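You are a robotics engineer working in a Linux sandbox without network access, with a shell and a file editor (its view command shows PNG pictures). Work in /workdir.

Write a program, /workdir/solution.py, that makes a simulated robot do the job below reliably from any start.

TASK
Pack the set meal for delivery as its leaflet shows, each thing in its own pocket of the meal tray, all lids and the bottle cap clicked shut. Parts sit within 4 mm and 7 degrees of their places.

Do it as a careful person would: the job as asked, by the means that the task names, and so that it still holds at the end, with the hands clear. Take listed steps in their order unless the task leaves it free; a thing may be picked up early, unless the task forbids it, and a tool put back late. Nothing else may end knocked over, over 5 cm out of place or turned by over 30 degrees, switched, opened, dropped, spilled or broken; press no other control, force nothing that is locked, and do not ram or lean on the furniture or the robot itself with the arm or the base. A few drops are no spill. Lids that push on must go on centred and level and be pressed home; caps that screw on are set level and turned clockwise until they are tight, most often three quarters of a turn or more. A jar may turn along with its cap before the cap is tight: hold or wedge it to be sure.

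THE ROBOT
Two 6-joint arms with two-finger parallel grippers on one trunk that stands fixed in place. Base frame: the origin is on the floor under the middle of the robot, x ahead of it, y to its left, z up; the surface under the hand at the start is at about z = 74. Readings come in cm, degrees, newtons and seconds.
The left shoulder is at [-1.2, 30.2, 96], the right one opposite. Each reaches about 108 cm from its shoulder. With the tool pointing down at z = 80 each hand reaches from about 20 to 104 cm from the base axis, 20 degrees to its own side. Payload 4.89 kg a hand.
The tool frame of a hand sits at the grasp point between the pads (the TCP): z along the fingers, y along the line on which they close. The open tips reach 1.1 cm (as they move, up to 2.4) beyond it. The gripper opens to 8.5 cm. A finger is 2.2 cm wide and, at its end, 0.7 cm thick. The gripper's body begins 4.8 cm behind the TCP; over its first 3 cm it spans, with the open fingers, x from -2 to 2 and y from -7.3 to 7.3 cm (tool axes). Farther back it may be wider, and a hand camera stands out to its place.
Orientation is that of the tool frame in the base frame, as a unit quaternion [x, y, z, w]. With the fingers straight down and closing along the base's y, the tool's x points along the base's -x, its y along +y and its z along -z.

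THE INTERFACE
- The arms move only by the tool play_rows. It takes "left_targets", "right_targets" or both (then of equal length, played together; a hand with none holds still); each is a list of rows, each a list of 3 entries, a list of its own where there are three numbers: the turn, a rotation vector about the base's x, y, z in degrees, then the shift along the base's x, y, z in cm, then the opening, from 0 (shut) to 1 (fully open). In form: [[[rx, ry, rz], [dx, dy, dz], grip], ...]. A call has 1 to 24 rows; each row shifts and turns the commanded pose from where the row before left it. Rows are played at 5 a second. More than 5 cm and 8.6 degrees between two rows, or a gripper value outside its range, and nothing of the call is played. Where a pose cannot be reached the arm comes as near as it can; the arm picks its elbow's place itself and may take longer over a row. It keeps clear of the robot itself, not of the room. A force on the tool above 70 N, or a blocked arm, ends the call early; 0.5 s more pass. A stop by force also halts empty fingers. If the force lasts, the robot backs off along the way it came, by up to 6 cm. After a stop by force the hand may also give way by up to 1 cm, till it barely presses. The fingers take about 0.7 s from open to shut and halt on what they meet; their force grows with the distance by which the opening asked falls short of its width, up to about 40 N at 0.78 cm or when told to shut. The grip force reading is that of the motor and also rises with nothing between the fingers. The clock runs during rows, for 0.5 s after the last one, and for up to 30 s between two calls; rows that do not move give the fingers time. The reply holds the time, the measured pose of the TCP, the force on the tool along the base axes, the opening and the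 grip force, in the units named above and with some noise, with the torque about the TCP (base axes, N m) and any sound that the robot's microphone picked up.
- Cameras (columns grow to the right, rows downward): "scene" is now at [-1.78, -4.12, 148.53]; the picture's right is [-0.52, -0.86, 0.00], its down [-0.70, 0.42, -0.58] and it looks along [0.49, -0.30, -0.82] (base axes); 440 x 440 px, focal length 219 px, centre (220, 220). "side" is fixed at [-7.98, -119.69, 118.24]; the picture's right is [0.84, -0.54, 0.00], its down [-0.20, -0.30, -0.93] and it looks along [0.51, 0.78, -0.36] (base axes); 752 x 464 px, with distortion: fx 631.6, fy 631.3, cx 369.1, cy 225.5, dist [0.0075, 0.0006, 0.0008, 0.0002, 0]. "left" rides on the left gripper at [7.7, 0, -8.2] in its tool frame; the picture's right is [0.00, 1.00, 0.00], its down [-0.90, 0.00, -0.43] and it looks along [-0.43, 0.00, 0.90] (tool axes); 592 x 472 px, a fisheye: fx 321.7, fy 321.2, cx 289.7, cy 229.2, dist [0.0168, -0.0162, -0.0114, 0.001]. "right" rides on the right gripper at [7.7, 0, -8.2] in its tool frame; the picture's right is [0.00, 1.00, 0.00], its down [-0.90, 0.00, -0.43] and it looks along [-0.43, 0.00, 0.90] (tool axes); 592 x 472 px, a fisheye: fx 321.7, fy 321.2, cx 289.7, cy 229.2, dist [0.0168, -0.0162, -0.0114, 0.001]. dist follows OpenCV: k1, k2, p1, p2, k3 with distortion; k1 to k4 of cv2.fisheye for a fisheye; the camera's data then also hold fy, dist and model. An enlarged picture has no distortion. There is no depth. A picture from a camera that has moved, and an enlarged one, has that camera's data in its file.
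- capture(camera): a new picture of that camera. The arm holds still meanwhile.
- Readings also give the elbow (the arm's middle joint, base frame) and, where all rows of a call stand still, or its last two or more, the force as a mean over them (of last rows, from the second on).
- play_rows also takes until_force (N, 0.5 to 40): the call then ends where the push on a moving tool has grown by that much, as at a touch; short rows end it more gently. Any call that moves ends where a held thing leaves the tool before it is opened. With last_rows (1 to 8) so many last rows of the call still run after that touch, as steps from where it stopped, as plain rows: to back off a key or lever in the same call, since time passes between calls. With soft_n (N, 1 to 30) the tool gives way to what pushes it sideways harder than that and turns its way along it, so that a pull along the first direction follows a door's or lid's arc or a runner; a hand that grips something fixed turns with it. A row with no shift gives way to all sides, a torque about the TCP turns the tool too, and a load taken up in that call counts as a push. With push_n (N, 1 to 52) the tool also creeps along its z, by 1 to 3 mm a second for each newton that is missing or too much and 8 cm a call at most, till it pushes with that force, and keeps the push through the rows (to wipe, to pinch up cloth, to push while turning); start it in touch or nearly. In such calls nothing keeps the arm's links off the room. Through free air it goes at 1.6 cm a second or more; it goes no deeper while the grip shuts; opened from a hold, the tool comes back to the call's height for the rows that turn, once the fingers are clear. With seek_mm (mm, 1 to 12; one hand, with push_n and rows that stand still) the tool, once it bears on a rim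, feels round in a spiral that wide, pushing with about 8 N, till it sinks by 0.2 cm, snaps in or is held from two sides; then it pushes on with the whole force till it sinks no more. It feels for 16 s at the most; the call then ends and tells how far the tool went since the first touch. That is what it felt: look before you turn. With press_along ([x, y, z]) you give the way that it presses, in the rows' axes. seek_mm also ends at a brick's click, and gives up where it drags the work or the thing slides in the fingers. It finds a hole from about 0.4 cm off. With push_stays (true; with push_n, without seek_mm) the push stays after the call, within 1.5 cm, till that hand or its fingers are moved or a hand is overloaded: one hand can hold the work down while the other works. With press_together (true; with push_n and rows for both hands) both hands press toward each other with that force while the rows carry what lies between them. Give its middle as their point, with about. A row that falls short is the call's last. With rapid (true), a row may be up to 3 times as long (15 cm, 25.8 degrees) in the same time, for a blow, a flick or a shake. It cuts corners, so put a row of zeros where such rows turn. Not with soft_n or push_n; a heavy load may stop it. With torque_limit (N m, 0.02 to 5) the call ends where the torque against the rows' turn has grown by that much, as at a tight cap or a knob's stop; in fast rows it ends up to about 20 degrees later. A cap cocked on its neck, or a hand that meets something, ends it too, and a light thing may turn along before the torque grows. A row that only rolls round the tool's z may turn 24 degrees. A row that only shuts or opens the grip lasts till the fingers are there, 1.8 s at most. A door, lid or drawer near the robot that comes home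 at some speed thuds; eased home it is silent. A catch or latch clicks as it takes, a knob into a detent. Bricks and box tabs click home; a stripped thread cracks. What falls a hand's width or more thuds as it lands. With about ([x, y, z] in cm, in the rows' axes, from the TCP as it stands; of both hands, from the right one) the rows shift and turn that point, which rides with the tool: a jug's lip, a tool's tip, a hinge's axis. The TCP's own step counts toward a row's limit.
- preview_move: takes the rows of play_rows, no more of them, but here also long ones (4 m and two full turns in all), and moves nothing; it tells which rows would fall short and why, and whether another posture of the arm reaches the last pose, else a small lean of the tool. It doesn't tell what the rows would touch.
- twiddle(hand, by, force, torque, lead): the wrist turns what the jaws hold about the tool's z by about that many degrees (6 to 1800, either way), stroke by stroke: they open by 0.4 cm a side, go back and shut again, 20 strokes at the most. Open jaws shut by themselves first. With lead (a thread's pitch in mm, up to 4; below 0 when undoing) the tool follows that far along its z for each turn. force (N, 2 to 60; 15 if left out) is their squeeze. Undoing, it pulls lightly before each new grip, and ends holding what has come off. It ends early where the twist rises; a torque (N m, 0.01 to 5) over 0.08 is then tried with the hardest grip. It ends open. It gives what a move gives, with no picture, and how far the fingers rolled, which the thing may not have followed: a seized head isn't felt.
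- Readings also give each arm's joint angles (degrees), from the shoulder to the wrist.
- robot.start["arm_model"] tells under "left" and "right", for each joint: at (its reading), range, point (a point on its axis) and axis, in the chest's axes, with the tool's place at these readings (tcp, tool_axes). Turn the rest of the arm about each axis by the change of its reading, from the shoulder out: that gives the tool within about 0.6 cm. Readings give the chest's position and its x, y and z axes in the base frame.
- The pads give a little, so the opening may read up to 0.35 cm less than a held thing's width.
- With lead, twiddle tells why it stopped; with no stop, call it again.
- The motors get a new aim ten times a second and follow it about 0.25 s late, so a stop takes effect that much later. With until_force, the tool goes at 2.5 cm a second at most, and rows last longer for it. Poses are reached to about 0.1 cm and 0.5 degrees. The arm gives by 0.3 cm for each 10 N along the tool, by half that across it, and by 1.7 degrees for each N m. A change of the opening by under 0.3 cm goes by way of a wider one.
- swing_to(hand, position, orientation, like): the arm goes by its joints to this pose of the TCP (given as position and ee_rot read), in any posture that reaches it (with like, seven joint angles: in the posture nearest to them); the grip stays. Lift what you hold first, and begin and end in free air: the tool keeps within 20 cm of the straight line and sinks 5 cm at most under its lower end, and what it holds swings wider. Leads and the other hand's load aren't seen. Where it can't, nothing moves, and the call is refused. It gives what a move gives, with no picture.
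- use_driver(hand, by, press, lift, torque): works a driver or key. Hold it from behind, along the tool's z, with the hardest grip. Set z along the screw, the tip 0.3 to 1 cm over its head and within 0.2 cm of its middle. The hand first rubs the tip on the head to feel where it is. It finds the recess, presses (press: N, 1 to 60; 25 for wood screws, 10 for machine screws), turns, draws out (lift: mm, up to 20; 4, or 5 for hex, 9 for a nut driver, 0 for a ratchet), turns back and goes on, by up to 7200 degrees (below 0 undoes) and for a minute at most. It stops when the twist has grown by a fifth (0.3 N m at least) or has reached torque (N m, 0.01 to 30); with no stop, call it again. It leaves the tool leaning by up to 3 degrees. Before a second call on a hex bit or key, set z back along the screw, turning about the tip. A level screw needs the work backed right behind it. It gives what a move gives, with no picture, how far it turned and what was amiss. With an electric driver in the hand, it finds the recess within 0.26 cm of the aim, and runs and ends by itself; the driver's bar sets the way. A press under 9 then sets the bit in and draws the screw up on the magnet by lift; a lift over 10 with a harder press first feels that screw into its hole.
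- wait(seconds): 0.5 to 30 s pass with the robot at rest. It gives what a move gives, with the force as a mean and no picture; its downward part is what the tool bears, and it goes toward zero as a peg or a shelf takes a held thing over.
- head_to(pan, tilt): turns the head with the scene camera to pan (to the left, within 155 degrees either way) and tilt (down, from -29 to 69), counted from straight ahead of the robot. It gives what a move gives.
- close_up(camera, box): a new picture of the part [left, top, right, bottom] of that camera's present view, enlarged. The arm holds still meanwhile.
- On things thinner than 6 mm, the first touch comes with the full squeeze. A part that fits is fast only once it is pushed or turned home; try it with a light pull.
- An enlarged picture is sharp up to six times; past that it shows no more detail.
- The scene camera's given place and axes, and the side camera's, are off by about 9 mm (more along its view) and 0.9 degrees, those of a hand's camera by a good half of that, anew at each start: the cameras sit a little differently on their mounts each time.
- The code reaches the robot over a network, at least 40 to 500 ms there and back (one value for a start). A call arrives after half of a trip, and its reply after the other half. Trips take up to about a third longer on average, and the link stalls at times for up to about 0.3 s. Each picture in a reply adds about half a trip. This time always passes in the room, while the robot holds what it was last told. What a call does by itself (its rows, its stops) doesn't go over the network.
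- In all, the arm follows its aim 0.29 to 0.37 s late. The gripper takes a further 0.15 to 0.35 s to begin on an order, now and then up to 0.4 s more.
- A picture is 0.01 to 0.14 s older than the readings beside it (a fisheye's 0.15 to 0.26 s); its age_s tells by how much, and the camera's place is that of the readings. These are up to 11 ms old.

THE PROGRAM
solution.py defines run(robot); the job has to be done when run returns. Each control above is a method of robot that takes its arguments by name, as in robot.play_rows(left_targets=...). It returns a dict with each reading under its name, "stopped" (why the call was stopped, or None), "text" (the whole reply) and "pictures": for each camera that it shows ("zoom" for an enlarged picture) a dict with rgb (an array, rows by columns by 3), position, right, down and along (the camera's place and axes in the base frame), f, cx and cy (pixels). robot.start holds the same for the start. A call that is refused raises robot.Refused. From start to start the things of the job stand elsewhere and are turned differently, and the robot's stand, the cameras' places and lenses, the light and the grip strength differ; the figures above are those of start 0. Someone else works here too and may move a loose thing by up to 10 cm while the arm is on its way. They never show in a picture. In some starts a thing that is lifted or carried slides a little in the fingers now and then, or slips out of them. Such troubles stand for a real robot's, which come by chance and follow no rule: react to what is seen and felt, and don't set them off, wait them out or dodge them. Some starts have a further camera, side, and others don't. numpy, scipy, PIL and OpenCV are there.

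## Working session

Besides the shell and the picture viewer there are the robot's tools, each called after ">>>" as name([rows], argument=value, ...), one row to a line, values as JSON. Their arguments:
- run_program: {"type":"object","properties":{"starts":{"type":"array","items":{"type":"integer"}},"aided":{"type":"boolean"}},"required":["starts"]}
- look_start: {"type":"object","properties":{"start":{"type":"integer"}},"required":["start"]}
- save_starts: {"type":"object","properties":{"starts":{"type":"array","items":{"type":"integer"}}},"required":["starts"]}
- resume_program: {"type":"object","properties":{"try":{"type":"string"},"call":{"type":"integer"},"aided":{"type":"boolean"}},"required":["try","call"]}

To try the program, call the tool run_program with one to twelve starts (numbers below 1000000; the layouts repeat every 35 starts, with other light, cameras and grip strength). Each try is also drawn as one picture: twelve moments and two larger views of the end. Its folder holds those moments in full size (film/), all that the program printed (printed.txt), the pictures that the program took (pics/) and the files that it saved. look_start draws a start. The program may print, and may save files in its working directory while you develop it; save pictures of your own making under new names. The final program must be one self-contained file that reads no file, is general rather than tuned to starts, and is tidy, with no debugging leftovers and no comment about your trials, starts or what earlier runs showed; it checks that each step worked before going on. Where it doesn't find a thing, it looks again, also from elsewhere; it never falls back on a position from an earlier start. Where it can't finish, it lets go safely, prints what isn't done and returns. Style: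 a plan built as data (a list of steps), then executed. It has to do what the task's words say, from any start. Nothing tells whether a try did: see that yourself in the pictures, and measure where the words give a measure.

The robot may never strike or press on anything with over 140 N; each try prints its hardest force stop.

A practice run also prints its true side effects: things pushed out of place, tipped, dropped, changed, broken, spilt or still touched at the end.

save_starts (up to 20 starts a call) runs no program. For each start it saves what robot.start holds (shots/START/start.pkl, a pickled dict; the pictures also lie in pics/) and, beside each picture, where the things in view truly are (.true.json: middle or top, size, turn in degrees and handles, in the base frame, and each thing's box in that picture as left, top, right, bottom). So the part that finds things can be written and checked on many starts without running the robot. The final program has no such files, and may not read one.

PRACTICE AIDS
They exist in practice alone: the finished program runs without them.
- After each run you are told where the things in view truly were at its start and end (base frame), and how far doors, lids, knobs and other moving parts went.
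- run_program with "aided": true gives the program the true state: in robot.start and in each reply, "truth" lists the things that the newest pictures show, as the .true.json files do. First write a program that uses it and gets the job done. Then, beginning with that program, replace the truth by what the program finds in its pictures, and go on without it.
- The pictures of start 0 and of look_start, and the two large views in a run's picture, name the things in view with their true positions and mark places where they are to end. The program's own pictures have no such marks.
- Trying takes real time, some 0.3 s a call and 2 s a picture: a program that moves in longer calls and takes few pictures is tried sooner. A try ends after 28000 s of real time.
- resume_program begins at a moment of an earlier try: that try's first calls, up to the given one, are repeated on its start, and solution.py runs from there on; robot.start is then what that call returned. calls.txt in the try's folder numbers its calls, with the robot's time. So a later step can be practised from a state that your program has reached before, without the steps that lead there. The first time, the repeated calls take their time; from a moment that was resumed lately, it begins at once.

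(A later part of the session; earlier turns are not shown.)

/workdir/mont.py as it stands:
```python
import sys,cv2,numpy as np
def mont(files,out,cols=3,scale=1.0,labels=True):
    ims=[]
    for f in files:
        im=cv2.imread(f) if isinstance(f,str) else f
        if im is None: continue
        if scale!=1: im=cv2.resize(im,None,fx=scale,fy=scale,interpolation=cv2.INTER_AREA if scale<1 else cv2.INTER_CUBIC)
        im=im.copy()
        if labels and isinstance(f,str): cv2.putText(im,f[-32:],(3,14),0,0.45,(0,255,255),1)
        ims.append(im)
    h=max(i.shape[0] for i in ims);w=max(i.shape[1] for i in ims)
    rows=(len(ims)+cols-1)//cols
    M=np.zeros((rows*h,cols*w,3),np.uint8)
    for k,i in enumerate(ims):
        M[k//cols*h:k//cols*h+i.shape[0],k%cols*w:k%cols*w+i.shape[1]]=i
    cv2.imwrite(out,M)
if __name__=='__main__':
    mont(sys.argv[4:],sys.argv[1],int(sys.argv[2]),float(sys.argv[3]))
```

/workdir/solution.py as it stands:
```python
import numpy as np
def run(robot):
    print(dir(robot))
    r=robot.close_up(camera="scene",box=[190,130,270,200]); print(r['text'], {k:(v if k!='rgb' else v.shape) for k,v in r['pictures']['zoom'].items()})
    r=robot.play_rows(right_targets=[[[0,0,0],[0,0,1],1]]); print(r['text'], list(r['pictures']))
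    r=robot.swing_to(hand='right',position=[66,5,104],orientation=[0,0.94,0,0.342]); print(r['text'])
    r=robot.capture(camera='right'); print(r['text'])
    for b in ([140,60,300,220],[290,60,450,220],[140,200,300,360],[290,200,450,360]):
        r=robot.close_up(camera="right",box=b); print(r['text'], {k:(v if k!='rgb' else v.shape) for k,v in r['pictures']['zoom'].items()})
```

>>> run_program(starts=[1])

```text
start 1: the program ran to its end; ended at 4 s after 8 calls; force stops 0; side effects: none; picture: runs/003_start1/film.png
truly, at the start (base frame, cm): meal tray middle [62.9, 5.8, 74.8], turned -89.0 degrees; kimchi cup middle [55.7, 38.3, 75.9], turned -65.0 degrees; pickled radish cup middle [46.9, 28.6, 75.9], turned -57.0 degrees; spinach cup middle [65.2, 37.8, 75.9], turned -94.0 degrees; braised bean cup middle [44.6, 9.4, 75.9], turned 39.0 degrees; carrot salad cup middle [47.2, 38.7, 75.9], turned -94.0 degrees; rice tub middle [67.7, -17.7, 75.9], turned 66.0 degrees; rolled omelette tub middle [45.4, -22.1, 75.9], turned -102.0 degrees; foil rice roll middle [45.2, -8.0, 75.9], turned -92.0 degrees; yoghurt drink middle [88.0, 45.1, 77.7], turned -88.0 degrees; soy sauce bottle middle [43.2, 46.1, 76.5], turned 162.0 degrees; seaweed packet middle [50.8, -36.5, 76.2], turned -31.0 degrees; cutlery box middle [76.5, -25.8, 75.1], turned 90.0 degrees; round lid middle [69.7, 29.2, 74.5], turned -118.0 degrees; round lid middle [79.9, 32.6, 74.5], turned -27.0 degrees; round lid middle [76.0, 45.4, 74.5], turned 118.0 degrees
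truly, at the end (base frame, cm): meal tray middle [62.9, 5.8, 74.8], turned -89.0 degrees; kimchi cup middle [55.7, 38.3, 75.9], turned -65.0 degrees; pickled radish cup middle [46.9, 28.6, 75.9], turned -57.0 degrees; spinach cup middle [65.2, 37.8, 75.9], turned -94.0 degrees; braised bean cup middle [44.6, 9.4, 75.9], turned 39.0 degrees; carrot salad cup middle [47.2, 38.7, 75.9], turned -94.0 degrees; rice tub middle [67.7, -17.7, 75.9], turned 66.0 degrees; rolled omelette tub middle [45.4, -22.1, 75.9], turned -102.0 degrees; foil rice roll middle [45.2, -8.0, 75.9], turned -92.0 degrees; yoghurt drink middle [88.0, 45.1, 77.7], turned -88.0 degrees; soy sauce bottle middle [43.2, 46.1, 76.5], turned 162.0 degrees; seaweed packet middle [50.8, -36.5, 76.2], turned -31.0 degrees; cutlery box middle [76.5, -25.8, 75.1], turned 90.0 degrees; round lid middle [69.7, 29.2, 74.5], turned -118.0 degrees; round lid middle [79.9, 32.6, 74.5], turned -27.0 degrees; round lid middle [76.0, 45.4, 74.5], turned 118.0 degrees
9, 15.1, 0.0, 93.2, 108.3, 90.0, 1.0]
left_elbow: [17.07, 41.14, 136.76]
right_position: [65.57, -23.61, 106.83]
right_ee_rot: [-0.001, 1.0, 0.0, 0.0]
right_wrist_force: [0.1, -0.4, -0.7]
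right_wrist_torque: [0.02, -0.05, 0.03]
right_opening: 8.52
right_finger_force: 0.1
right_joint angles: [4.7, 16.5, 0.0, 81.8, 98.4, 90.0, 4.7]
right_elbow: [17.87, -40.32, 136.85]
right joints allow a turn about the tool's z of: [170.0, -180.0]
chest position: [-0.0, -0.0, 96.0]
chest axes: [[1.0, 0.0, 0.0], [0.0, 1.0, 0.0], [0.0, 0.0, 1.0]]
head pan, tilt: [3.7, 49.8] []
time_s: 3.5
left_position: [64.03, 27.69, 100.5]
left_ee_rot: [-0.001, 1.0, 0.0, 0.0]
left_wrist_force: [1.4, -0.7, -0.7]
left_wrist_torque: [0.02, 0.0, 0.01]
left_opening: 8.55
left_finger_force: 0.0
left_joint angles: [0.9, 15.1, 0.0, 93.2, 108.3, 90.0, 1.0]
left_elbow: [17.04, 41.07, 136.91]
right_position: [66.0, 5.04, 104.02]
right_ee_rot: [-0.001, 0.94, -0.003, 0.341]
right_wrist_force: [0.1, -0.4, -0.5]
right_wrist_torque: [-0.02, -0.01, 0.03]
right_opening: 8.52
right_finger_force: 0.1
right_joint angles: [34.7, 27.7, 0.0, 87.6, 149.5, 111.7, 28.0]
right_elbow: [21.79, -30.01, 133.48]
chest position: [-0.01, 0.01, 96.0]
chest axes: [[1.0, 0.0001, 0.0], [-0.0001, 1.0, 0.0], [0.0, 0.0, 1.0]]
head pan, tilt: [3.7, 49.8]
taken
3.05 times; it has an f, cx and cy of its own {'position': array([ 54.87,   5.13, 105.27]), 'right': array([ 0.0014,  1.    , -0.0044]), 'down': array([0.4173, 0.0033, 0.9088]), 'along': array([ 0.9088, -0.0031, -0.4173]), 'f': 980.8, 'cx': 552.3, 'cy': 619.9, 'age_s': 0.246, 'rgb': (592, 592, 3)}
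3.00 times; it has an f, cx and cy of its own {'position': array([ 54.87,   5.13, 105.28]), 'right': array([ 0.0012,  1.    , -0.0042]), 'down': array([0.4172, 0.0032, 0.9088]), 'along': array([ 0.9088, -0.0028, -0.4172]), 'f': 966.5, 'cx': 2.4, 'cy': 619.4, 'age_s': 0.252, 'rgb': (592, 592, 3)}
3.25 times; it has an f, cx and cy of its own {'position': array([ 54.88,   5.12, 105.28]), 'right': array([ 0.0012,  1.    , -0.0041]), 'down': array([0.4172, 0.0032, 0.9088]), 'along': array([ 0.9088, -0.0027, -0.4172]), 'f': 1044.2, 'cx': 556.4, 'cy': 103.3, 'age_s': 0.225, 'rgb': (592, 592, 3)}
3.19 times; it has an f, cx and cy of its own {'position': array([ 54.88,   5.12, 105.28]), 'right': array([ 0.0011,  1.    , -0.0041]), 'down': array([0.4172, 0.0032, 0.9088]), 'along': array([ 0.9088, -0.0027, -0.4172]), 'f': 1025.6, 'cx': -1.1, 'cy': 104.5, 'age_s': 0.231, 'rgb': (592, 592, 3)}
```

```bash
cd /workdir; ls -R runs/003_start1; head -30 runs/003_start1/printed.txt; cat runs/003_start1/calls.txt; python3 mont.py /tmp/m.png 2 1.4 $(ls runs/003_start1/pics/*zoom*.png | tail -4)
```

```text
runs/003_start1:
calls.txt
film
film.png
pics
printed.txt
solution.py

runs/003_start1/film:
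00_0s.png
01_0s.png
02_0s.png
03_0s.png
04_0s.png
05_0s.png
06_4s.png
07_4s.png
08_4s.png
09_4s.png
10_4s.png
11_4s.png

runs/003_start1/pics:
000_left.json
000_left.png
000_right.json
000_right.png
000_scene.json
000_scene.png
000_side.json
000_side.png
001_zoom.json
001_zoom.png
004_right.json
004_right.png
005_zoom.json
005_zoom.png
006_zoom.json
006_zoom.png
007_zoom.json
007_zoom.png
008_zoom.json
008_zoom.png
['Refused', '__class__', '__delattr__', '__dict__', '__dir__', '__doc__', '__eq__', '__firstlineno__', '__format__', '__ge__', '__getattr__', '__getattribute__', '__getstate__', '__gt__', '__hash__', '__init__', '__init_subclass__', '__le__', '__lt__', '__module__', '__ne__', '__new__', '__reduce__', '__reduce_ex__', '__repr__', '__setattr__', '__sizeof__', '__static_attributes__', '__str__', '__subclasshook__', '__weakref__', '_answer', '_n', 'start']
5.50 times; it has an f, cx and cy of its own {'position': array([-7.0000e-02,  5.5000e-01,  1.4927e+02]), 'right': array([ 0.064, -0.998,  0.   ]), 'down': array([-0.7617, -0.0488, -0.646 ]), 'along': array([ 0.6447,  0.0413, -0.7633]), 'f': 1021.0, 'cx': 165.0, 'cy': 522.5, 'age_s': 0.029, 'rgb': (440, 440, 3)}
time_s: 1.6
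left_position: [64.05, 27.66, 100.5]
left_ee_rot: [0.0, 1.0, 0.0, 0.0]
left_wrist_force: [-0.5, 0.5, -0.3]
left_wrist_torque: [-0.03, -0.03, 0.01]
left_opening: 8.55
left_finger_force: 0.0
left_joint angles: [0.9, 15.1, 0.0, 93.2, 108.3, 90.0, 1.0]
left_elbow: [17.07, 41.14, 136.76]
right_position: [65.57, -23.61, 106.83]
right_ee_rot: [-0.001, 1.0, 0.0, 0.0]
right_wrist_force: [0.1, -0.4, -0.7]
right_wrist_torque: [0.02, -0.05, 0.03]
right_opening: 8.52
right_finger_force: 0.1
right_joint angles: [4.7, 16.5, 0.0, 81.8, 98.4, 90.0, 4.7]
right_elbow: [17.87, -40.32, 136.85]
right joints allow a turn about the tool's z of: [170.0, -180.0]
chest position: [-0.0, -0.0, 96.0]
chest axes: [[1.0, 0.0, 0.0], [0.0, 1.0, 0.0], [0.0, 0.0, 1.0]]
head pan, tilt: [3.7, 49.8] []
time_s: 3.5
left_position: [64.03, 27.69, 100.5]
left_ee_rot: [-0.001, 1.0, 0.0, 0.0]
left_wrist_force: [1.4, -0.7, -0.7]
left_wrist_torque: [0.02, 0.0, 0.01]
left_opening: 8.55
left_finger_force: 0.0
1 0.1 s close_up
2 1.6 s play_rows
3 3.5 s swing_to
4 3.6 s capture
5 3.8 s close_up
6 3.9 s close_up
7 4.1 s close_up
8 4.2 s close_up
```

View /tmp/m.png

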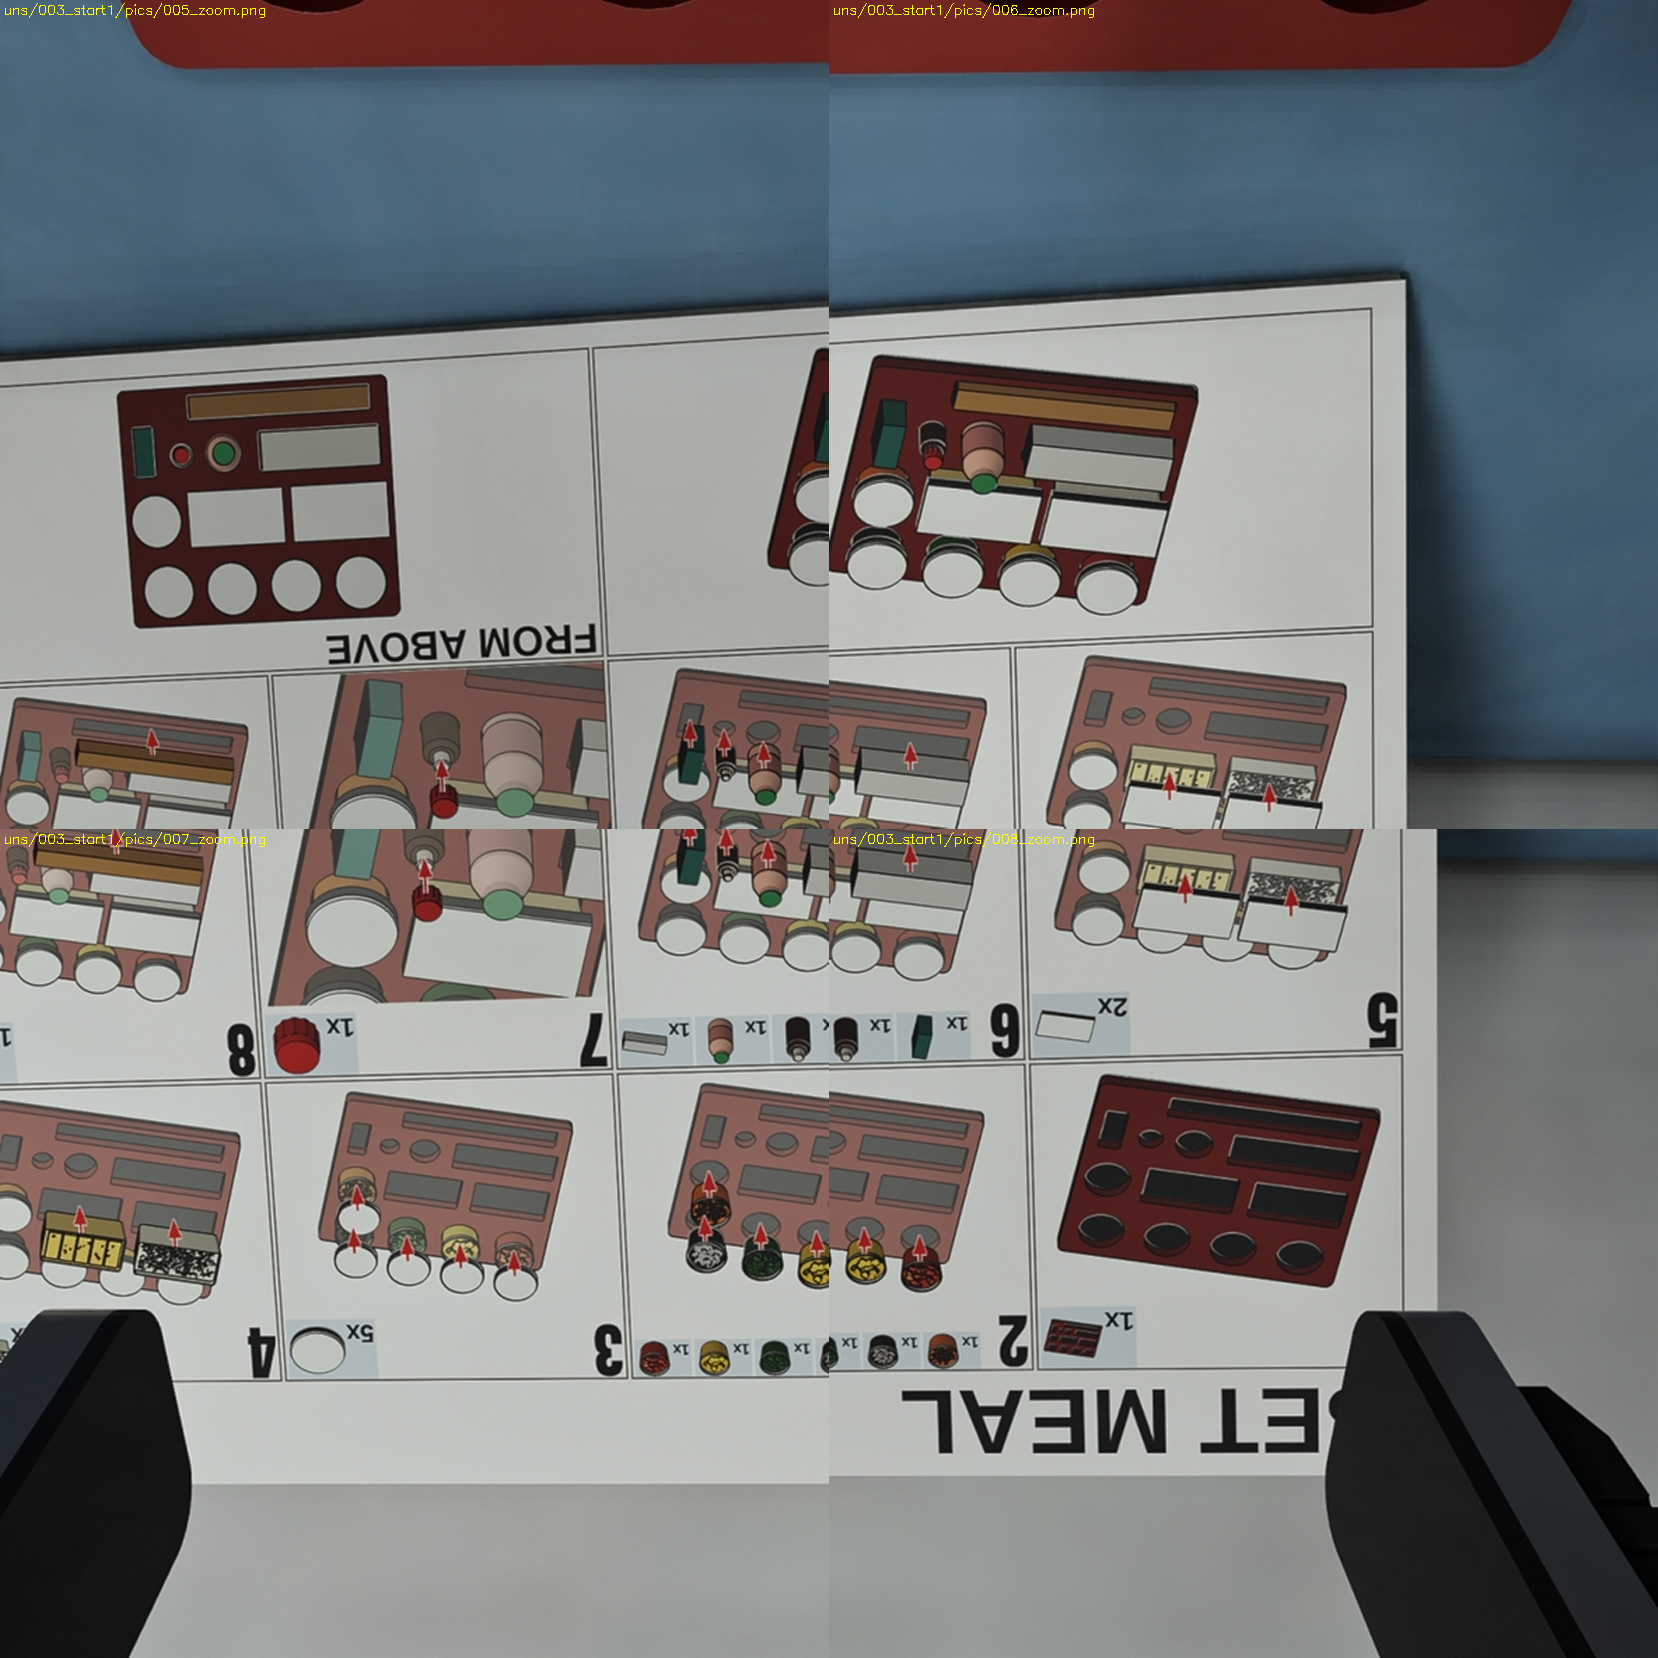

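View /workdir/runs/003_start1/film.png

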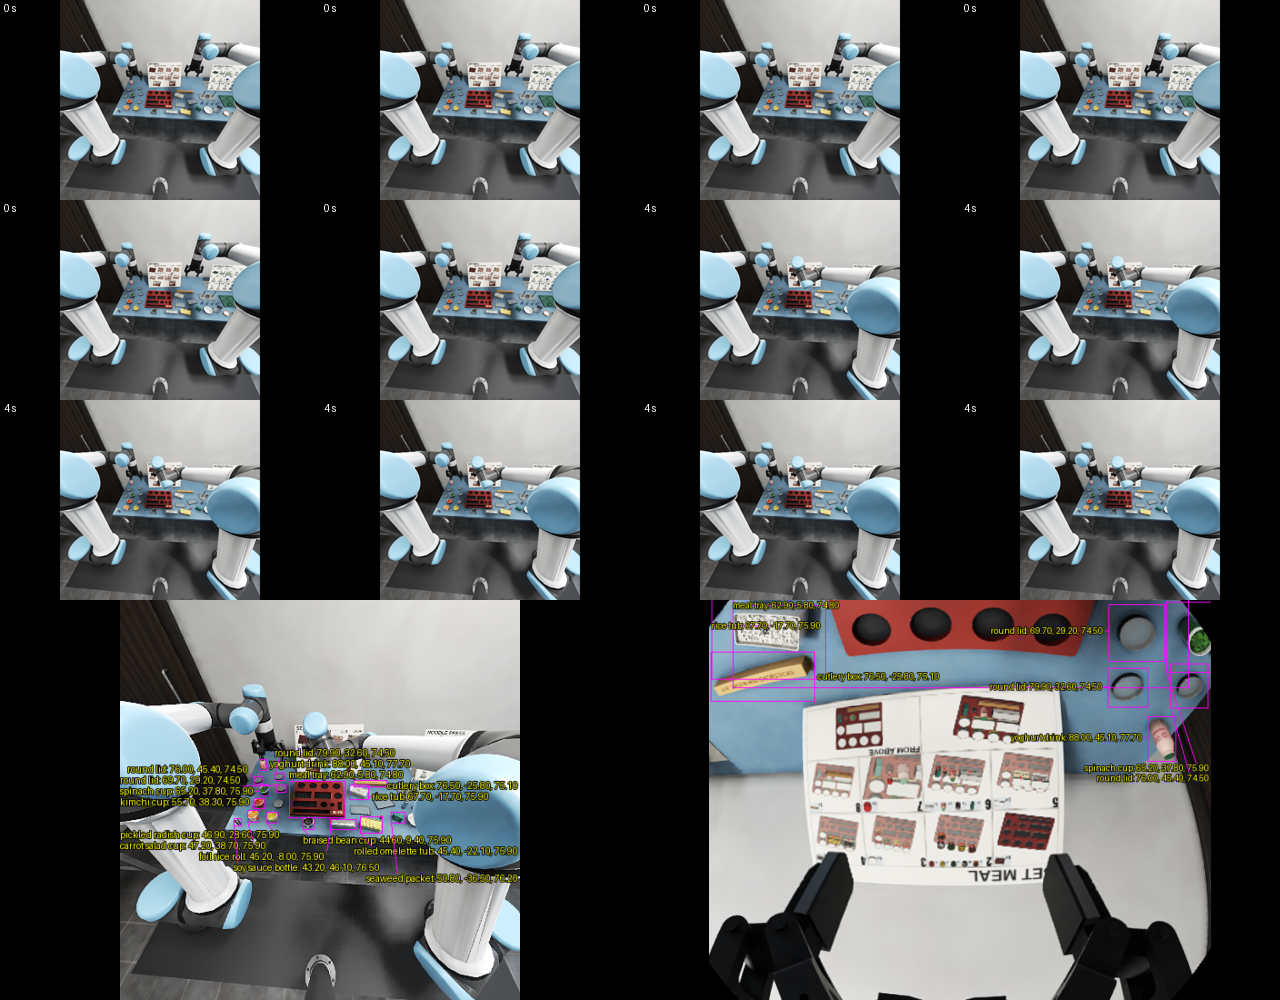

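```bash
cd /workdir; cat > xlib.py <<'E'
import numpy as np, pickle, time
from scipy.spatial.transform import Rotation as Rot
def down(yaw,lean=0):
    return (Rot.from_euler('z',yaw,degrees=True)*Rot.from_quat([0,1,0,0])*Rot.from_euler('y',lean,degrees=True))
class X:
    def __init__(s,robot):
        s.r=robot; s.last=robot.start; s.g={'left':1,'right':1}; s.shots=[]
    def pose(s,h): return np.array(s.last[h+'_position']),Rot.from_quat(s.last[h+'_ee_rot'])
    def rows(s,h,rows,**k):
        s.last=s.r.play_rows(**{h+'_targets':rows},**k)
        return s.last
    def go(s,h,p,R=None,g=None,step=4.5,**k):
        p0,R0=s.pose(h)
        if g is not None: s.g[h]=g
        d=np.array(p,float)-p0; w=np.zeros(3) if R is None else (R*R0.inv()).as_rotvec(degrees=True)
        n=int(max(1,np.ceil(np.linalg.norm(d)/step),np.ceil(np.linalg.norm(w)/8)))
        left=n
        while left>0:
            m=min(24,left); left-=m
            r=s.rows(h,[[(w/n).tolist(),(d/n).tolist(),s.g[h]]]*m,**k)
            if r['stopped']: break
        return r
    def grip(s,h,g):
        s.g[h]=g
        return s.rows(h,[[[0,0,0],[0,0,0],g]])
    def show(s,h,tag=''):
        r=s.last
        print(tag,'t',r['time_s'],'p',r[h+'_position'],'F',r[h+'_wrist_force'],'T',r[h+'_wrist_torque'],'open',r[h+'_opening'],'ff',r[h+'_finger_force'],'stopped',r['stopped'],[l for l in r['text'].split('\n') if not l.startswith(('left','right','chest','head','time_s'))])
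    def shot(s,h,tag='',box=None):
        r=s.r.capture(camera=h) if box is None else s.r.close_up(camera=h,box=box)
        pic=r['pictures'][h if box is None else 'zoom']
        s.shots.append(dict(tag=tag,hand=h,pic=pic,p=s.last[h+'_position'],q=s.last[h+'_ee_rot'],opening=s.last[h+'_opening'],truth=r.get('truth'),keys=list(r)))
        return pic
    def save(s): pickle.dump(s.shots,open('shots.pkl','wb'))
E
cat > e1.py <<'E'
def run(robot):
    x=X(robot); h='right'
    c=np.array([62.9,5.8])
    x.go(h,[55,-10,105])
    for yaw in (0,70,-70):
        for z,lean in ((100,25.5),(92,0)):
            R=down(yaw,lean)
            cam=np.array([*c,0])-R.apply([-0.43,0,0.9])*(z+8-75.6)/0.9*np.array([1,1,0])
            p=cam-R.apply([7.7,0,-8.2]); p[2]=z
            x.go(h,p,R); x.show(h,'view'); robot.wait(seconds=0.5)
            x.shot(h,'tray')
            if yaw==0 and lean: x.shot(h,'trayzoom',[130,80,450,400])
    x.go(h,[55,-10,100],down(0))
    x.go(h,[57,-15,86],down(0)); x.shot(h,'lid')
    x.shot(h,'lidz',[150,60,450,360])
    x.go(h,[55,-30,88],down(0)); x.shot(h,'cap')
    x.go(h,[45,-28,86],down(0)); x.shot(h,'cap'); x.shot(h,'capz',[150,60,450,360])
    x.go(h,[45,-28,100],down(0))
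    h='left'
    x.go(h,[60,25,92],down(0)); x.shot(h,'cups'); x.shot(h,'cupsz',[150,60,450,360])
    x.go(h,[58,28,80],down(0)); 
    x.go(h,[58,28,92],down(0)); 
    h='right'
    x.go(h,[70,-33,100],down(0))
    x.go(h,[70,-33,78],down(0))
    for g in (1,0.85,0.7,0.55,0.4,0.25,0.1,0):
        x.grip(h,g); x.show(h,'g%.2f'%g)
        x.shot(h,'fing')
        x.go(h,[70,-33,74],step=0.3,until_force=4); x.show(h,'touch')
        x.go(h,[70,-33,78])
    x.save()
E
cat xlib.py e1.py > solution.py
```

```text
(no output)
```

>>> run_program(starts=[1], aided=true)

```text
start 1: the program ran to its end; ended at 78 s after 69 calls; force stops 0; side effects: none; picture: runs/004_start1/film.png
truly, at the start (base frame, cm): meal tray middle [62.9, 5.8, 74.8], turned -89.0 degrees; kimchi cup middle [55.7, 38.3, 75.9], turned -65.0 degrees; pickled radish cup middle [46.9, 28.6, 75.9], turned -57.0 degrees; spinach cup middle [65.2, 37.8, 75.9], turned -94.0 degrees; braised bean cup middle [44.6, 9.4, 75.9], turned 39.0 degrees; carrot salad cup middle [47.2, 38.7, 75.9], turned -94.0 degrees; rice tub middle [67.7, -17.7, 75.9], turned 66.0 degrees; rolled omelette tub middle [45.4, -22.1, 75.9], turned -102.0 degrees; foil rice roll middle [45.2, -8.0, 75.9], turned -92.0 degrees; yoghurt drink middle [88.0, 45.1, 77.7], turned -88.0 degrees; soy sauce bottle middle [43.2, 46.1, 76.5], turned 162.0 degrees; seaweed packet middle [50.8, -36.5, 76.2], turned -31.0 degrees; cutlery box middle [76.5, -25.8, 75.1], turned 90.0 degrees; round lid middle [69.7, 29.2, 74.5], turned -118.0 degrees; round lid middle [79.9, 32.6, 74.5], turned -27.0 degrees; round lid middle [76.0, 45.4, 74.5], turned 118.0 degrees
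truly, at the end (base frame, cm): meal tray middle [62.9, 5.8, 74.8], turned -89.0 degrees; kimchi cup middle [55.7, 38.3, 75.9], turned -65.0 degrees; pickled radish cup middle [46.9, 28.6, 75.9], turned -57.0 degrees; spinach cup middle [65.2, 37.8, 75.9], turned -94.0 degrees; braised bean cup middle [44.6, 9.4, 75.9], turned 39.0 degrees; carrot salad cup middle [47.2, 38.7, 75.9], turned -94.0 degrees; rice tub middle [67.7, -17.7, 75.9], turned 66.0 degrees; rolled omelette tub middle [45.4, -22.1, 75.9], turned -102.0 degrees; foil rice roll middle [45.2, -8.0, 75.9], turned -92.0 degrees; yoghurt drink middle [88.0, 45.1, 77.7], turned -88.0 degrees; soy sauce bottle middle [43.2, 46.1, 76.5], turned 162.0 degrees; seaweed packet middle [50.8, -36.5, 76.2], turned -31.0 degrees; cutlery box middle [76.5, -25.8, 75.1], turned 90.0 degrees; round lid middle [69.7, 29.2, 74.5], turned -118.0 degrees; round lid middle [79.9, 32.6, 74.5], turned -27.0 degrees; round lid middle [76.0, 45.4, 74.5], turned 118.0 degrees
ed stopped in row 9 (right hand): the force on the tool changed by as much as was asked; the commanded pose now lies on the row's line, as far along as the tool got ["stopped in row 9 (right hand): the force on the tool changed by as much as was asked; the commanded pose now lies on the row's line, as far along as the tool got"]
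g0.40 t 61.1 p [69.87, -32.97, 78.02] F [0.4, -0.4, -0.3] T [0.02, 0.01, -0.02] open 3.42 ff 0.0 stopped None []
touch t 63.4 p [70.01, -32.97, 76.34] F [0.0, -0.5, 0.3] T [0.01, 0.02, 0.0] open 3.42 ff 0.0 stopped stopped in row 8 (right hand): the force on the tool changed by as much as was asked; the commanded pose now lies on the row's line, as far along as the tool got ["stopped in row 8 (right hand): the force on the tool changed by as much as was asked; the commanded pose now lies on the row's line, as far along as the tool got"]
g0.25 t 65.6 p [69.98, -32.96, 77.95] F [0.2, 0.2, 0.5] T [0.01, 0.04, 0.01] open 2.1 ff 0.0 stopped None []
touch t 67.9 p [70.06, -32.95, 76.4] F [-0.2, 0.4, 0.8] T [-0.01, 0.02, 0.02] open 2.1 ff 0.1 stopped stopped in row 8 (right hand): the force on the tool changed by as much as was asked; the commanded pose now lies on the row's line, as far along as the tool got ["stopped in row 8 (right hand): the force on the tool changed by as much as was asked; the commanded pose now lies on the row's line, as far along as the tool got"]
g0.10 t 70.1 p [70.14, -33.05, 78.12] F [-0.1, -0.2, 0.0] T [-0.02, -0.03, -0.02] open 0.85 ff 0.1 stopped None []
touch t 72.3 p [70.02, -33.1, 76.43] F [1.1, 0.1, -0.1] T [0.03, 0.0, 0.02] open 0.85 ff 0.1 stopped stopped in row 8 (right hand): the force on the tool changed by as much as was asked; the commanded pose now lies on the row's line, as far along as the tool got ["stopped in row 8 (right hand): the force on the tool changed by as much as was asked; the commanded pose now lies on the row's line, as far along as the tool got"]
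g0.00 t 74.5 p [69.99, -32.99, 78.06] F [0.3, -0.6, 0.8] T [-0.03, -0.02, -0.02] open 0.0 ff 36.3 stopped None []
touch t 76.7 p [70.02, -32.97, 76.41] F [0.2, -0.1, 0.8] T [0.0, 0.01, 0.0] open 0.0 ff 36.5 stopped stopped in row 8 (right hand): the force on the tool changed by as much as was asked; the commanded pose now lies on the row's line, as far along as the tool got ["stopped in row 8 (right hand): the force on the tool changed by as much as was asked; the commanded pose now lies on the row's line, as far along as the tool got"]
```

```bash
cd /workdir; cut -c1-130 runs/004_start1/printed.txt; ls runs/004_start1 runs/004_start1/pics | tr '\n' ' '; python3 - <<'E'
import pickle,cv2
from mont import mont
S=pickle.load(open('runs/004_start1/shots.pkl','rb'))
print(S[0]['keys']); print({k:v for k,v in S[0]['pic'].items() if k!='rgb'})
for s in S: print(s['tag'],[t['name'] for t in s['truth']][-3:],len(s['truth']))
mont([S[i]['pic']['rgb'][:,:,::-1] for i in (1,2,8,11,12,13)],'/tmp/m.png',3)
E
```

```text
view t 3.4 p [66.24, 5.83, 100.04] F [0.0, -0.3, -0.1] T [-0.03, -0.03, 0.04] open 8.52 ff 0.1 stopped None []
view t 6.3 p [59.05, 5.66, 92.17] F [0.4, -0.2, -0.5] T [-0.01, 0.04, 0.03] open 8.52 ff 0.0 stopped None []
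view t 10.5 p [64.1, 9.04, 99.9] F [-0.1, -0.4, -0.1] T [-0.01, 0.03, -0.01] open 8.52 ff 0.0 stopped None []
view t 13.5 p [61.61, 2.13, 92.2] F [0.1, -1.2, -0.8] T [0.02, 0.04, 0.02] open 8.52 ff 0.0 stopped None []
view t 19.0 p [64.03, 2.72, 99.83] F [0.2, -0.7, -0.5] T [-0.02, 0.02, 0.02] open 8.52 ff 0.0 stopped None []
view t 21.7 p [61.44, 9.43, 91.95] F [0.3, -0.5, -0.1] T [-0.01, 0.03, 0.01] open 8.52 ff 0.1 stopped None []
g1.00 t 40.8 p [69.76, -33.19, 77.97] F [0.1, 0.2, 0.4] T [0.02, 0.01, -0.01] open 8.52 ff 0.0 stopped None []
touch t 44.0 p [69.92, -32.98, 75.08] F [-0.9, 0.3, 1.1] T [-0.01, -0.01, -0.01] open 8.52 ff 0.2 stopped stopped in row 13 (right
g0.85 t 46.2 p [69.82, -33.0, 78.01] F [0.2, -0.5, 0.0] T [-0.04, 0.01, -0.01] open 7.24 ff 0.0 stopped None []
touch t 49.2 p [70.14, -32.98, 75.58] F [1.0, -0.1, 1.9] T [-0.05, 0.01, 0.0] open 7.24 ff 0.8 stopped stopped in row 11 (right ha
g0.70 t 51.4 p [70.01, -32.99, 77.94] F [0.2, 0.4, 0.0] T [0.0, -0.02, -0.01] open 5.94 ff 0.1 stopped None []
touch t 54.1 p [70.03, -32.97, 75.91] F [-0.5, 0.5, 0.7] T [0.02, 0.02, 0.0] open 5.94 ff 0.0 stopped stopped in row 10 (right han
g0.55 t 56.3 p [69.88, -32.86, 77.97] F [-0.6, 0.4, 0.4] T [0.0, 0.0, -0.03] open 4.73 ff 0.0 stopped None []
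touch t 58.9 p [70.0, -33.08, 76.14] F [0.4, -0.3, 0.5] T [-0.01, 0.0, 0.0] open 4.73 ff 0.0 stopped stopped in row 9 (right hand)
g0.40 t 61.1 p [69.87, -32.97, 78.02] F [0.4, -0.4, -0.3] T [0.02, 0.01, -0.02] open 3.42 ff 0.0 stopped None []
touch t 63.4 p [70.01, -32.97, 76.34] F [0.0, -0.5, 0.3] T [0.01, 0.02, 0.0] open 3.42 ff 0.0 stopped stopped in row 8 (right hand
g0.25 t 65.6 p [69.98, -32.96, 77.95] F [0.2, 0.2, 0.5] T [0.01, 0.04, 0.01] open 2.1 ff 0.0 stopped None []
touch t 67.9 p [70.06, -32.95, 76.4] F [-0.2, 0.4, 0.8] T [-0.01, 0.02, 0.02] open 2.1 ff 0.1 stopped stopped in row 8 (right hand
g0.10 t 70.1 p [70.14, -33.05, 78.12] F [-0.1, -0.2, 0.0] T [-0.02, -0.03, -0.02] open 0.85 ff 0.1 stopped None []
touch t 72.3 p [70.02, -33.1, 76.43] F [1.1, 0.1, -0.1] T [0.03, 0.0, 0.02] open 0.85 ff 0.1 stopped stopped in row 8 (right hand)
g0.00 t 74.5 p [69.99, -32.99, 78.06] F [0.3, -0.6, 0.8] T [-0.03, -0.02, -0.02] open 0.0 ff 36.3 stopped None []
touch t 76.7 p [70.02, -32.97, 76.41] F [0.2, -0.1, 0.8] T [0.0, 0.01, 0.0] open 0.0 ff 36.5 stopped stopped in row 8 (right hand)
runs/004_start1: calls.txt film film.png pics printed.txt shots.pkl solution.py  runs/004_start1/pics: 000_left.json 000_left.png 000_right.json 000_right.png 000_scene.json 000_scene.png 000_side.json 000_side.png 004_right.json 004_right.png 005_zoom.json 005_zoom.png 009_right.json 009_right.png 013_right.json 013_right.png 016_right.json 016_right.png 020_right.json 020_right.png 023_right.json 023_right.png 027_right.json 027_right.png 028_zoom.json 028_zoom.png 030_right.json 030_right.png 032_right.json 032_right.png 033_zoom.json 033_zoom.png 037_left.json 037_left.png 038_zoom.json 038_zoom.png 045_right.json 045_right.png 050_right.json 050_right.png 055_right.json 055_right.png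 060_right.json 060_right.png 065_right.json 065_right.png 069_right.json 069_right.png 074_right.json 074_right.png 079_right.json 079_right.png ['stopped', 'text', 'taken', 'truth', 'pictures']
{'position': array([ 62.76,   5.85, 110.62]), 'right': array([-0.0031,  1.    ,  0.0011]), 'down': array([1.    , 0.0031, 0.0025]), 'along': array([ 0.0025,  0.0011, -1.    ]), 'f': 321.7, 'cx': 289.7, 'cy': 229.2, 'fy': 321.2, 'dist': array([ 0.0168, -0.0162, -0.0114,  0.001 ]), 'model': 'fisheye', 'age_s': 0.257}
tray ['round lid', 'round lid', 'round lid'] 16
trayzoom ['round lid', 'round lid', 'round lid'] 16
tray ['round lid', 'round lid', 'round lid'] 16
tray ['round lid', 'round lid', 'round lid'] 16
tray ['round lid', 'round lid', 'round lid'] 16
tray ['round lid', 'round lid', 'round lid'] 16
tray ['round lid', 'round lid', 'round lid'] 16
lid ['round lid', 'round lid', 'round lid'] 16
lidz ['round lid', 'round lid', 'round lid'] 16
cap ['round lid', 'round lid', 'round lid'] 16
cap ['round lid', 'round lid', 'round lid'] 16
capz ['round lid', 'round lid', 'round lid'] 16
cups ['round lid', 'round lid', 'round lid'] 16
cupsz ['round lid', 'round lid', 'round lid'] 16
fing ['round lid', 'round lid', 'round lid'] 16
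fing ['round lid', 'round lid', 'round lid'] 16
fing ['round lid', 'round lid', 'round lid'] 16
fing ['round lid', 'round lid', 'round lid'] 16
fing ['round lid', 'round lid', 'round lid'] 16
fing ['round lid', 'round lid', 'round lid'] 16
fing ['round lid', 'round lid', 'round lid'] 16
fing ['round lid', 'round lid', 'round lid'] 16
```

View /tmp/m.png

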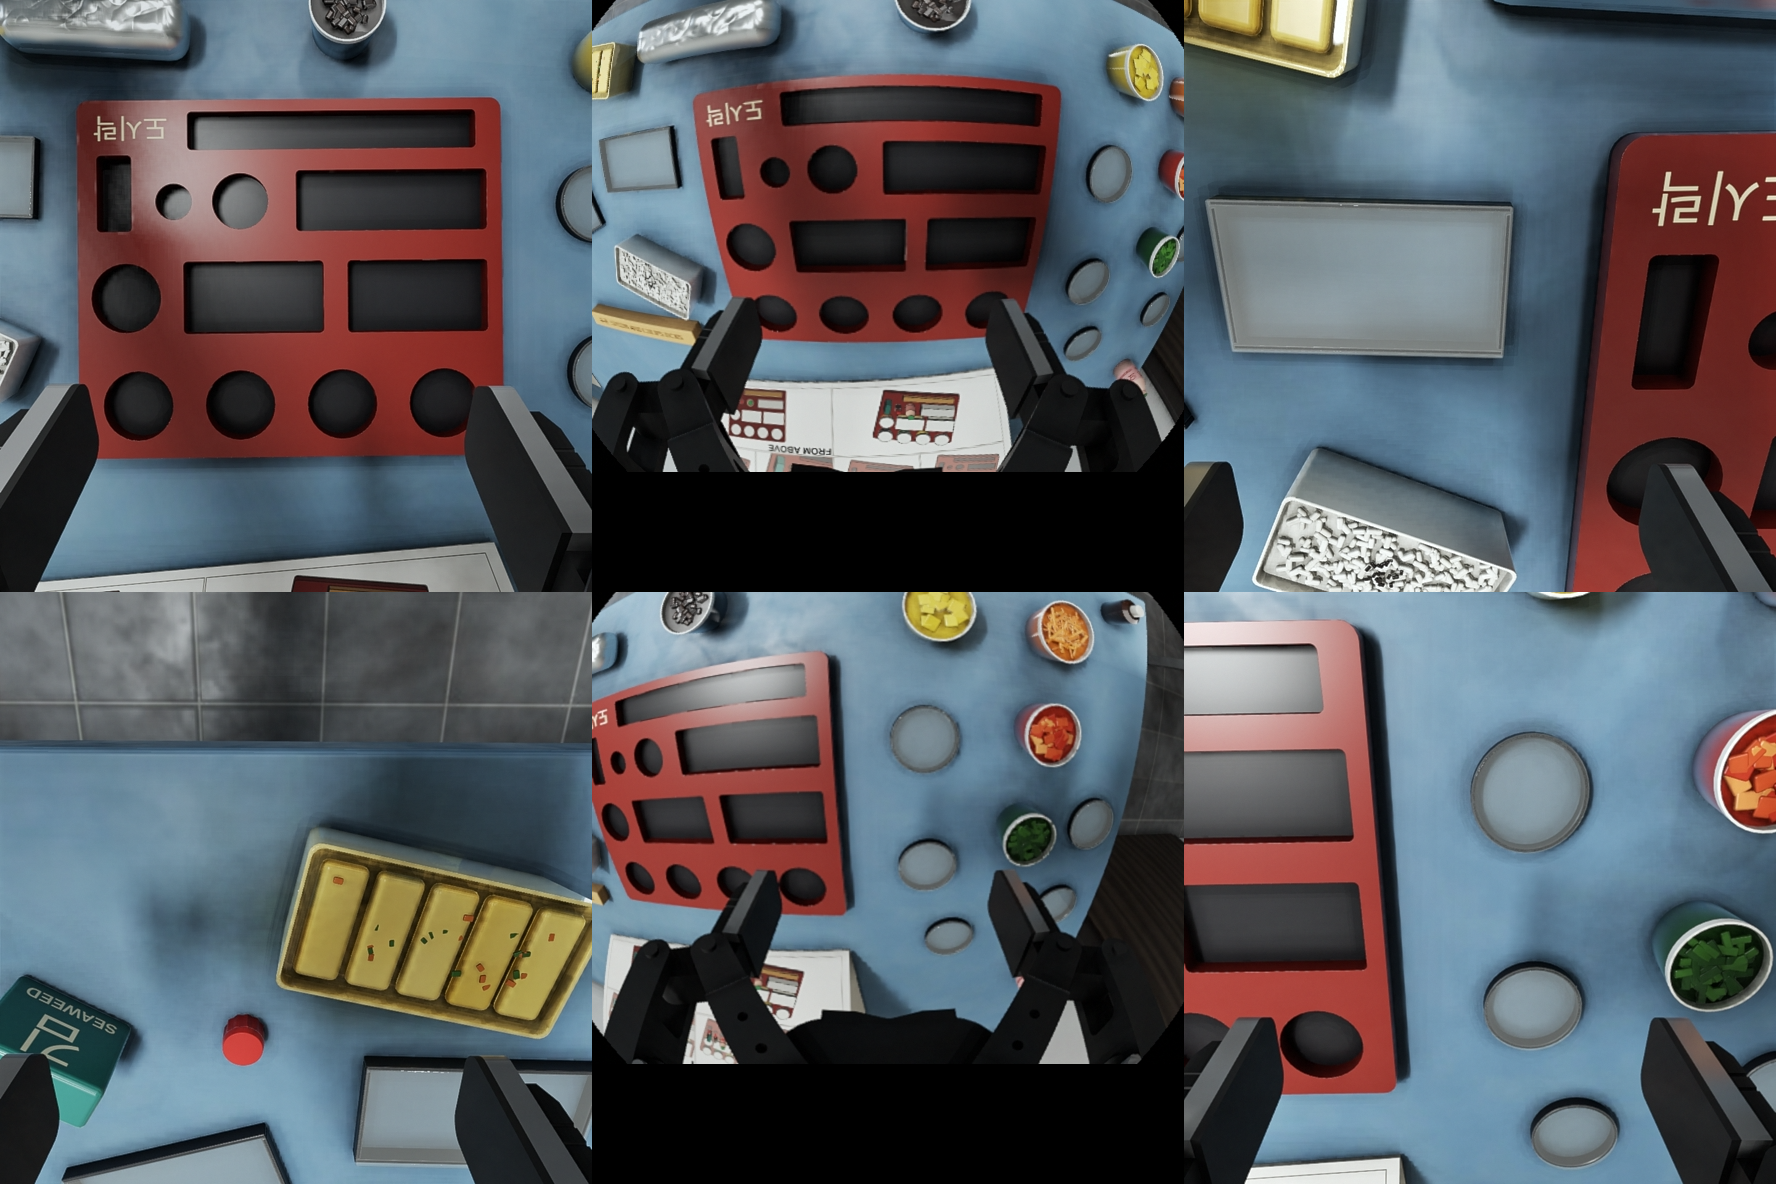

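```bash
cd /workdir; cat > cam0.py <<'E'
import numpy as np, cv2
def project(pic,P):
    P=np.asarray(P,float)-pic['position']
    x=P@pic['right'];y=P@pic['down'];z=P@pic['along']
    if pic.get('model')=='fisheye':
        r=np.hypot(x,y)+1e-9; t=np.arctan2(r,z); k=pic['dist']; t2=t*t
        s=t*(1+t2*(k[0]+t2*(k[1]+t2*(k[2]+t2*k[3]))))/r
    else: s=1/np.maximum(z,1e-3)
    return np.stack([pic['f']*x*s+pic['cx'],pic.get('fy',pic['f'])*y*s+pic['cy']],-1)
def rect(pic,c,yaw,z,w,h,res,off=-0.5):
    u,v=np.meshgrid(np.arange(-w/2,w/2+1e-6,res),np.arange(h/2,-h/2-1e-6,-res))
    a=np.radians(yaw)
    P=np.stack([c[0]+u*np.cos(a)-v*np.sin(a),c[1]+u*np.sin(a)+v*np.cos(a),np.full_like(u,z)],-1)
    q=(project(pic,P)+off).astype(np.float32)
    return cv2.remap(pic['rgb'],q[...,0],q[...,1],cv2.INTER_CUBIC)
E
python3 - <<'E'
import pickle,cv2,numpy as np
from cam0 import *
S=pickle.load(open('runs/004_start1/shots.pkl','rb'))
im=rect(S[1]['pic'],[62.9,5.8],-89,75.6,34,30,0.05)
g=im.astype(float); red=(g[...,0]-g[...,1])
m=(red>25).astype(np.uint8)
cs,hi=cv2.findContours(m,cv2.RETR_CCOMP,cv2.CHAIN_APPROX_NONE)
for c in cs:
    if cv2.contourArea(c)>800:
        (x,y),(w,h),a=cv2.minAreaRect(c); print('%.2f %.2f  %.2f %.2f  %.1f'%(x*.05-17,15-y*.05,w*.05,h*.05,a), cv2.contourArea(c)/w/h)
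cv2.imwrite('/tmp/m.png',im[:,:,::-1])
from scipy.spatial.transform import Rotation as Rot
for s in S[:14]:
    R=Rot.from_quat(s['q']);p=s['pic']
    print(s['tag'],R.inv().apply(p['position']-s['p']).round(2),R.inv().apply(p['along']).round(4),R.inv().apply(p['right']).round(4))
E
```

```text
0.25 0.41  30.47 25.70  0.3 0.949446637694462
-1.37 -8.87  7.66 23.71  82.9 0.44072586620505105
3.81 -5.16  4.07 4.03  45.0 0.785964994185853
12.77 -5.82  2.55 5.55  -0.0 0.9519522252217554
-6.99 -5.11  13.50 4.33  0.2 0.9703251848836911
12.04 1.69  4.95 4.91  45.0 0.7805755460263283
2.90 1.72  10.00 5.15  0.0 0.9804611650485436
-8.80 1.75  9.80 5.10  -0.0 0.9687878107748643
11.25 9.35  4.90 4.80  0.0 0.7905505952380952
-3.31 9.44  4.74 4.84  45.0 0.7832553763775861
3.99 9.41  4.84 4.88  45.0 0.7875278002861533
tray [ 7.64  0.04 -8.11] [-0.426   0.0017  0.9047] [-0.0021  1.     -0.0029]
trayzoom [ 7.64  0.04 -8.11] [-0.426   0.0017  0.9047] [-0.0021  1.     -0.0029]
tray [ 7.74  0.1  -8.14] [-4.306e-01 -8.000e-04  9.025e-01] [1.e-04 1.e+00 1.e-03]
tray [ 7.59  0.1  -8.16] [-4.300e-01  1.000e-04  9.028e-01] [-0.0016  1.     -0.001 ]
tray [ 7.6   0.07 -8.11] [-0.4299  0.0013  0.9029] [ 8.0e-04  1.0e+00 -1.1e-03]
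tray [ 7.76 -0.01 -8.03] [-0.4312  0.0011  0.9023] [ 1.6e-03  1.0e+00 -5.0e-04]
tray [ 7.8   0.01 -8.1 ] [-4.294e-01  4.000e-04  9.031e-01] [-3.e-04  1.e+00 -6.e-04]
lid [ 7.71  0.11 -8.1 ] [-4.301e-01 -6.000e-04  9.028e-01] [4.e-04 1.e+00 8.e-04]
lidz [ 7.73  0.12 -8.12] [-4.309e-01 -7.000e-04  9.024e-01] [5.e-04 1.e+00 1.e-03]
cap [ 7.71  0.12 -8.1 ] [-4.286e-01 -7.000e-04  9.035e-01] [-7.e-04  1.e+00  5.e-04]
cap [ 7.72  0.15 -8.1 ] [-0.4307 -0.0011  0.9025] [-1.1e-03  1.0e+00  7.0e-04]
capz [ 7.72  0.15 -8.11] [-4.304e-01 -8.000e-04  9.026e-01] [-8.e-04  1.e+00  5.e-04]
cups [ 7.68 -0.01 -8.15] [-0.43    0.      0.9028] [-1.2e-03  1.0e+00 -6.0e-04]
cupsz [ 7.68 -0.   -8.16] [-4.299e-01 -4.000e-04  9.029e-01] [-1.2e-03  1.0e+00 -3.0e-04]
```

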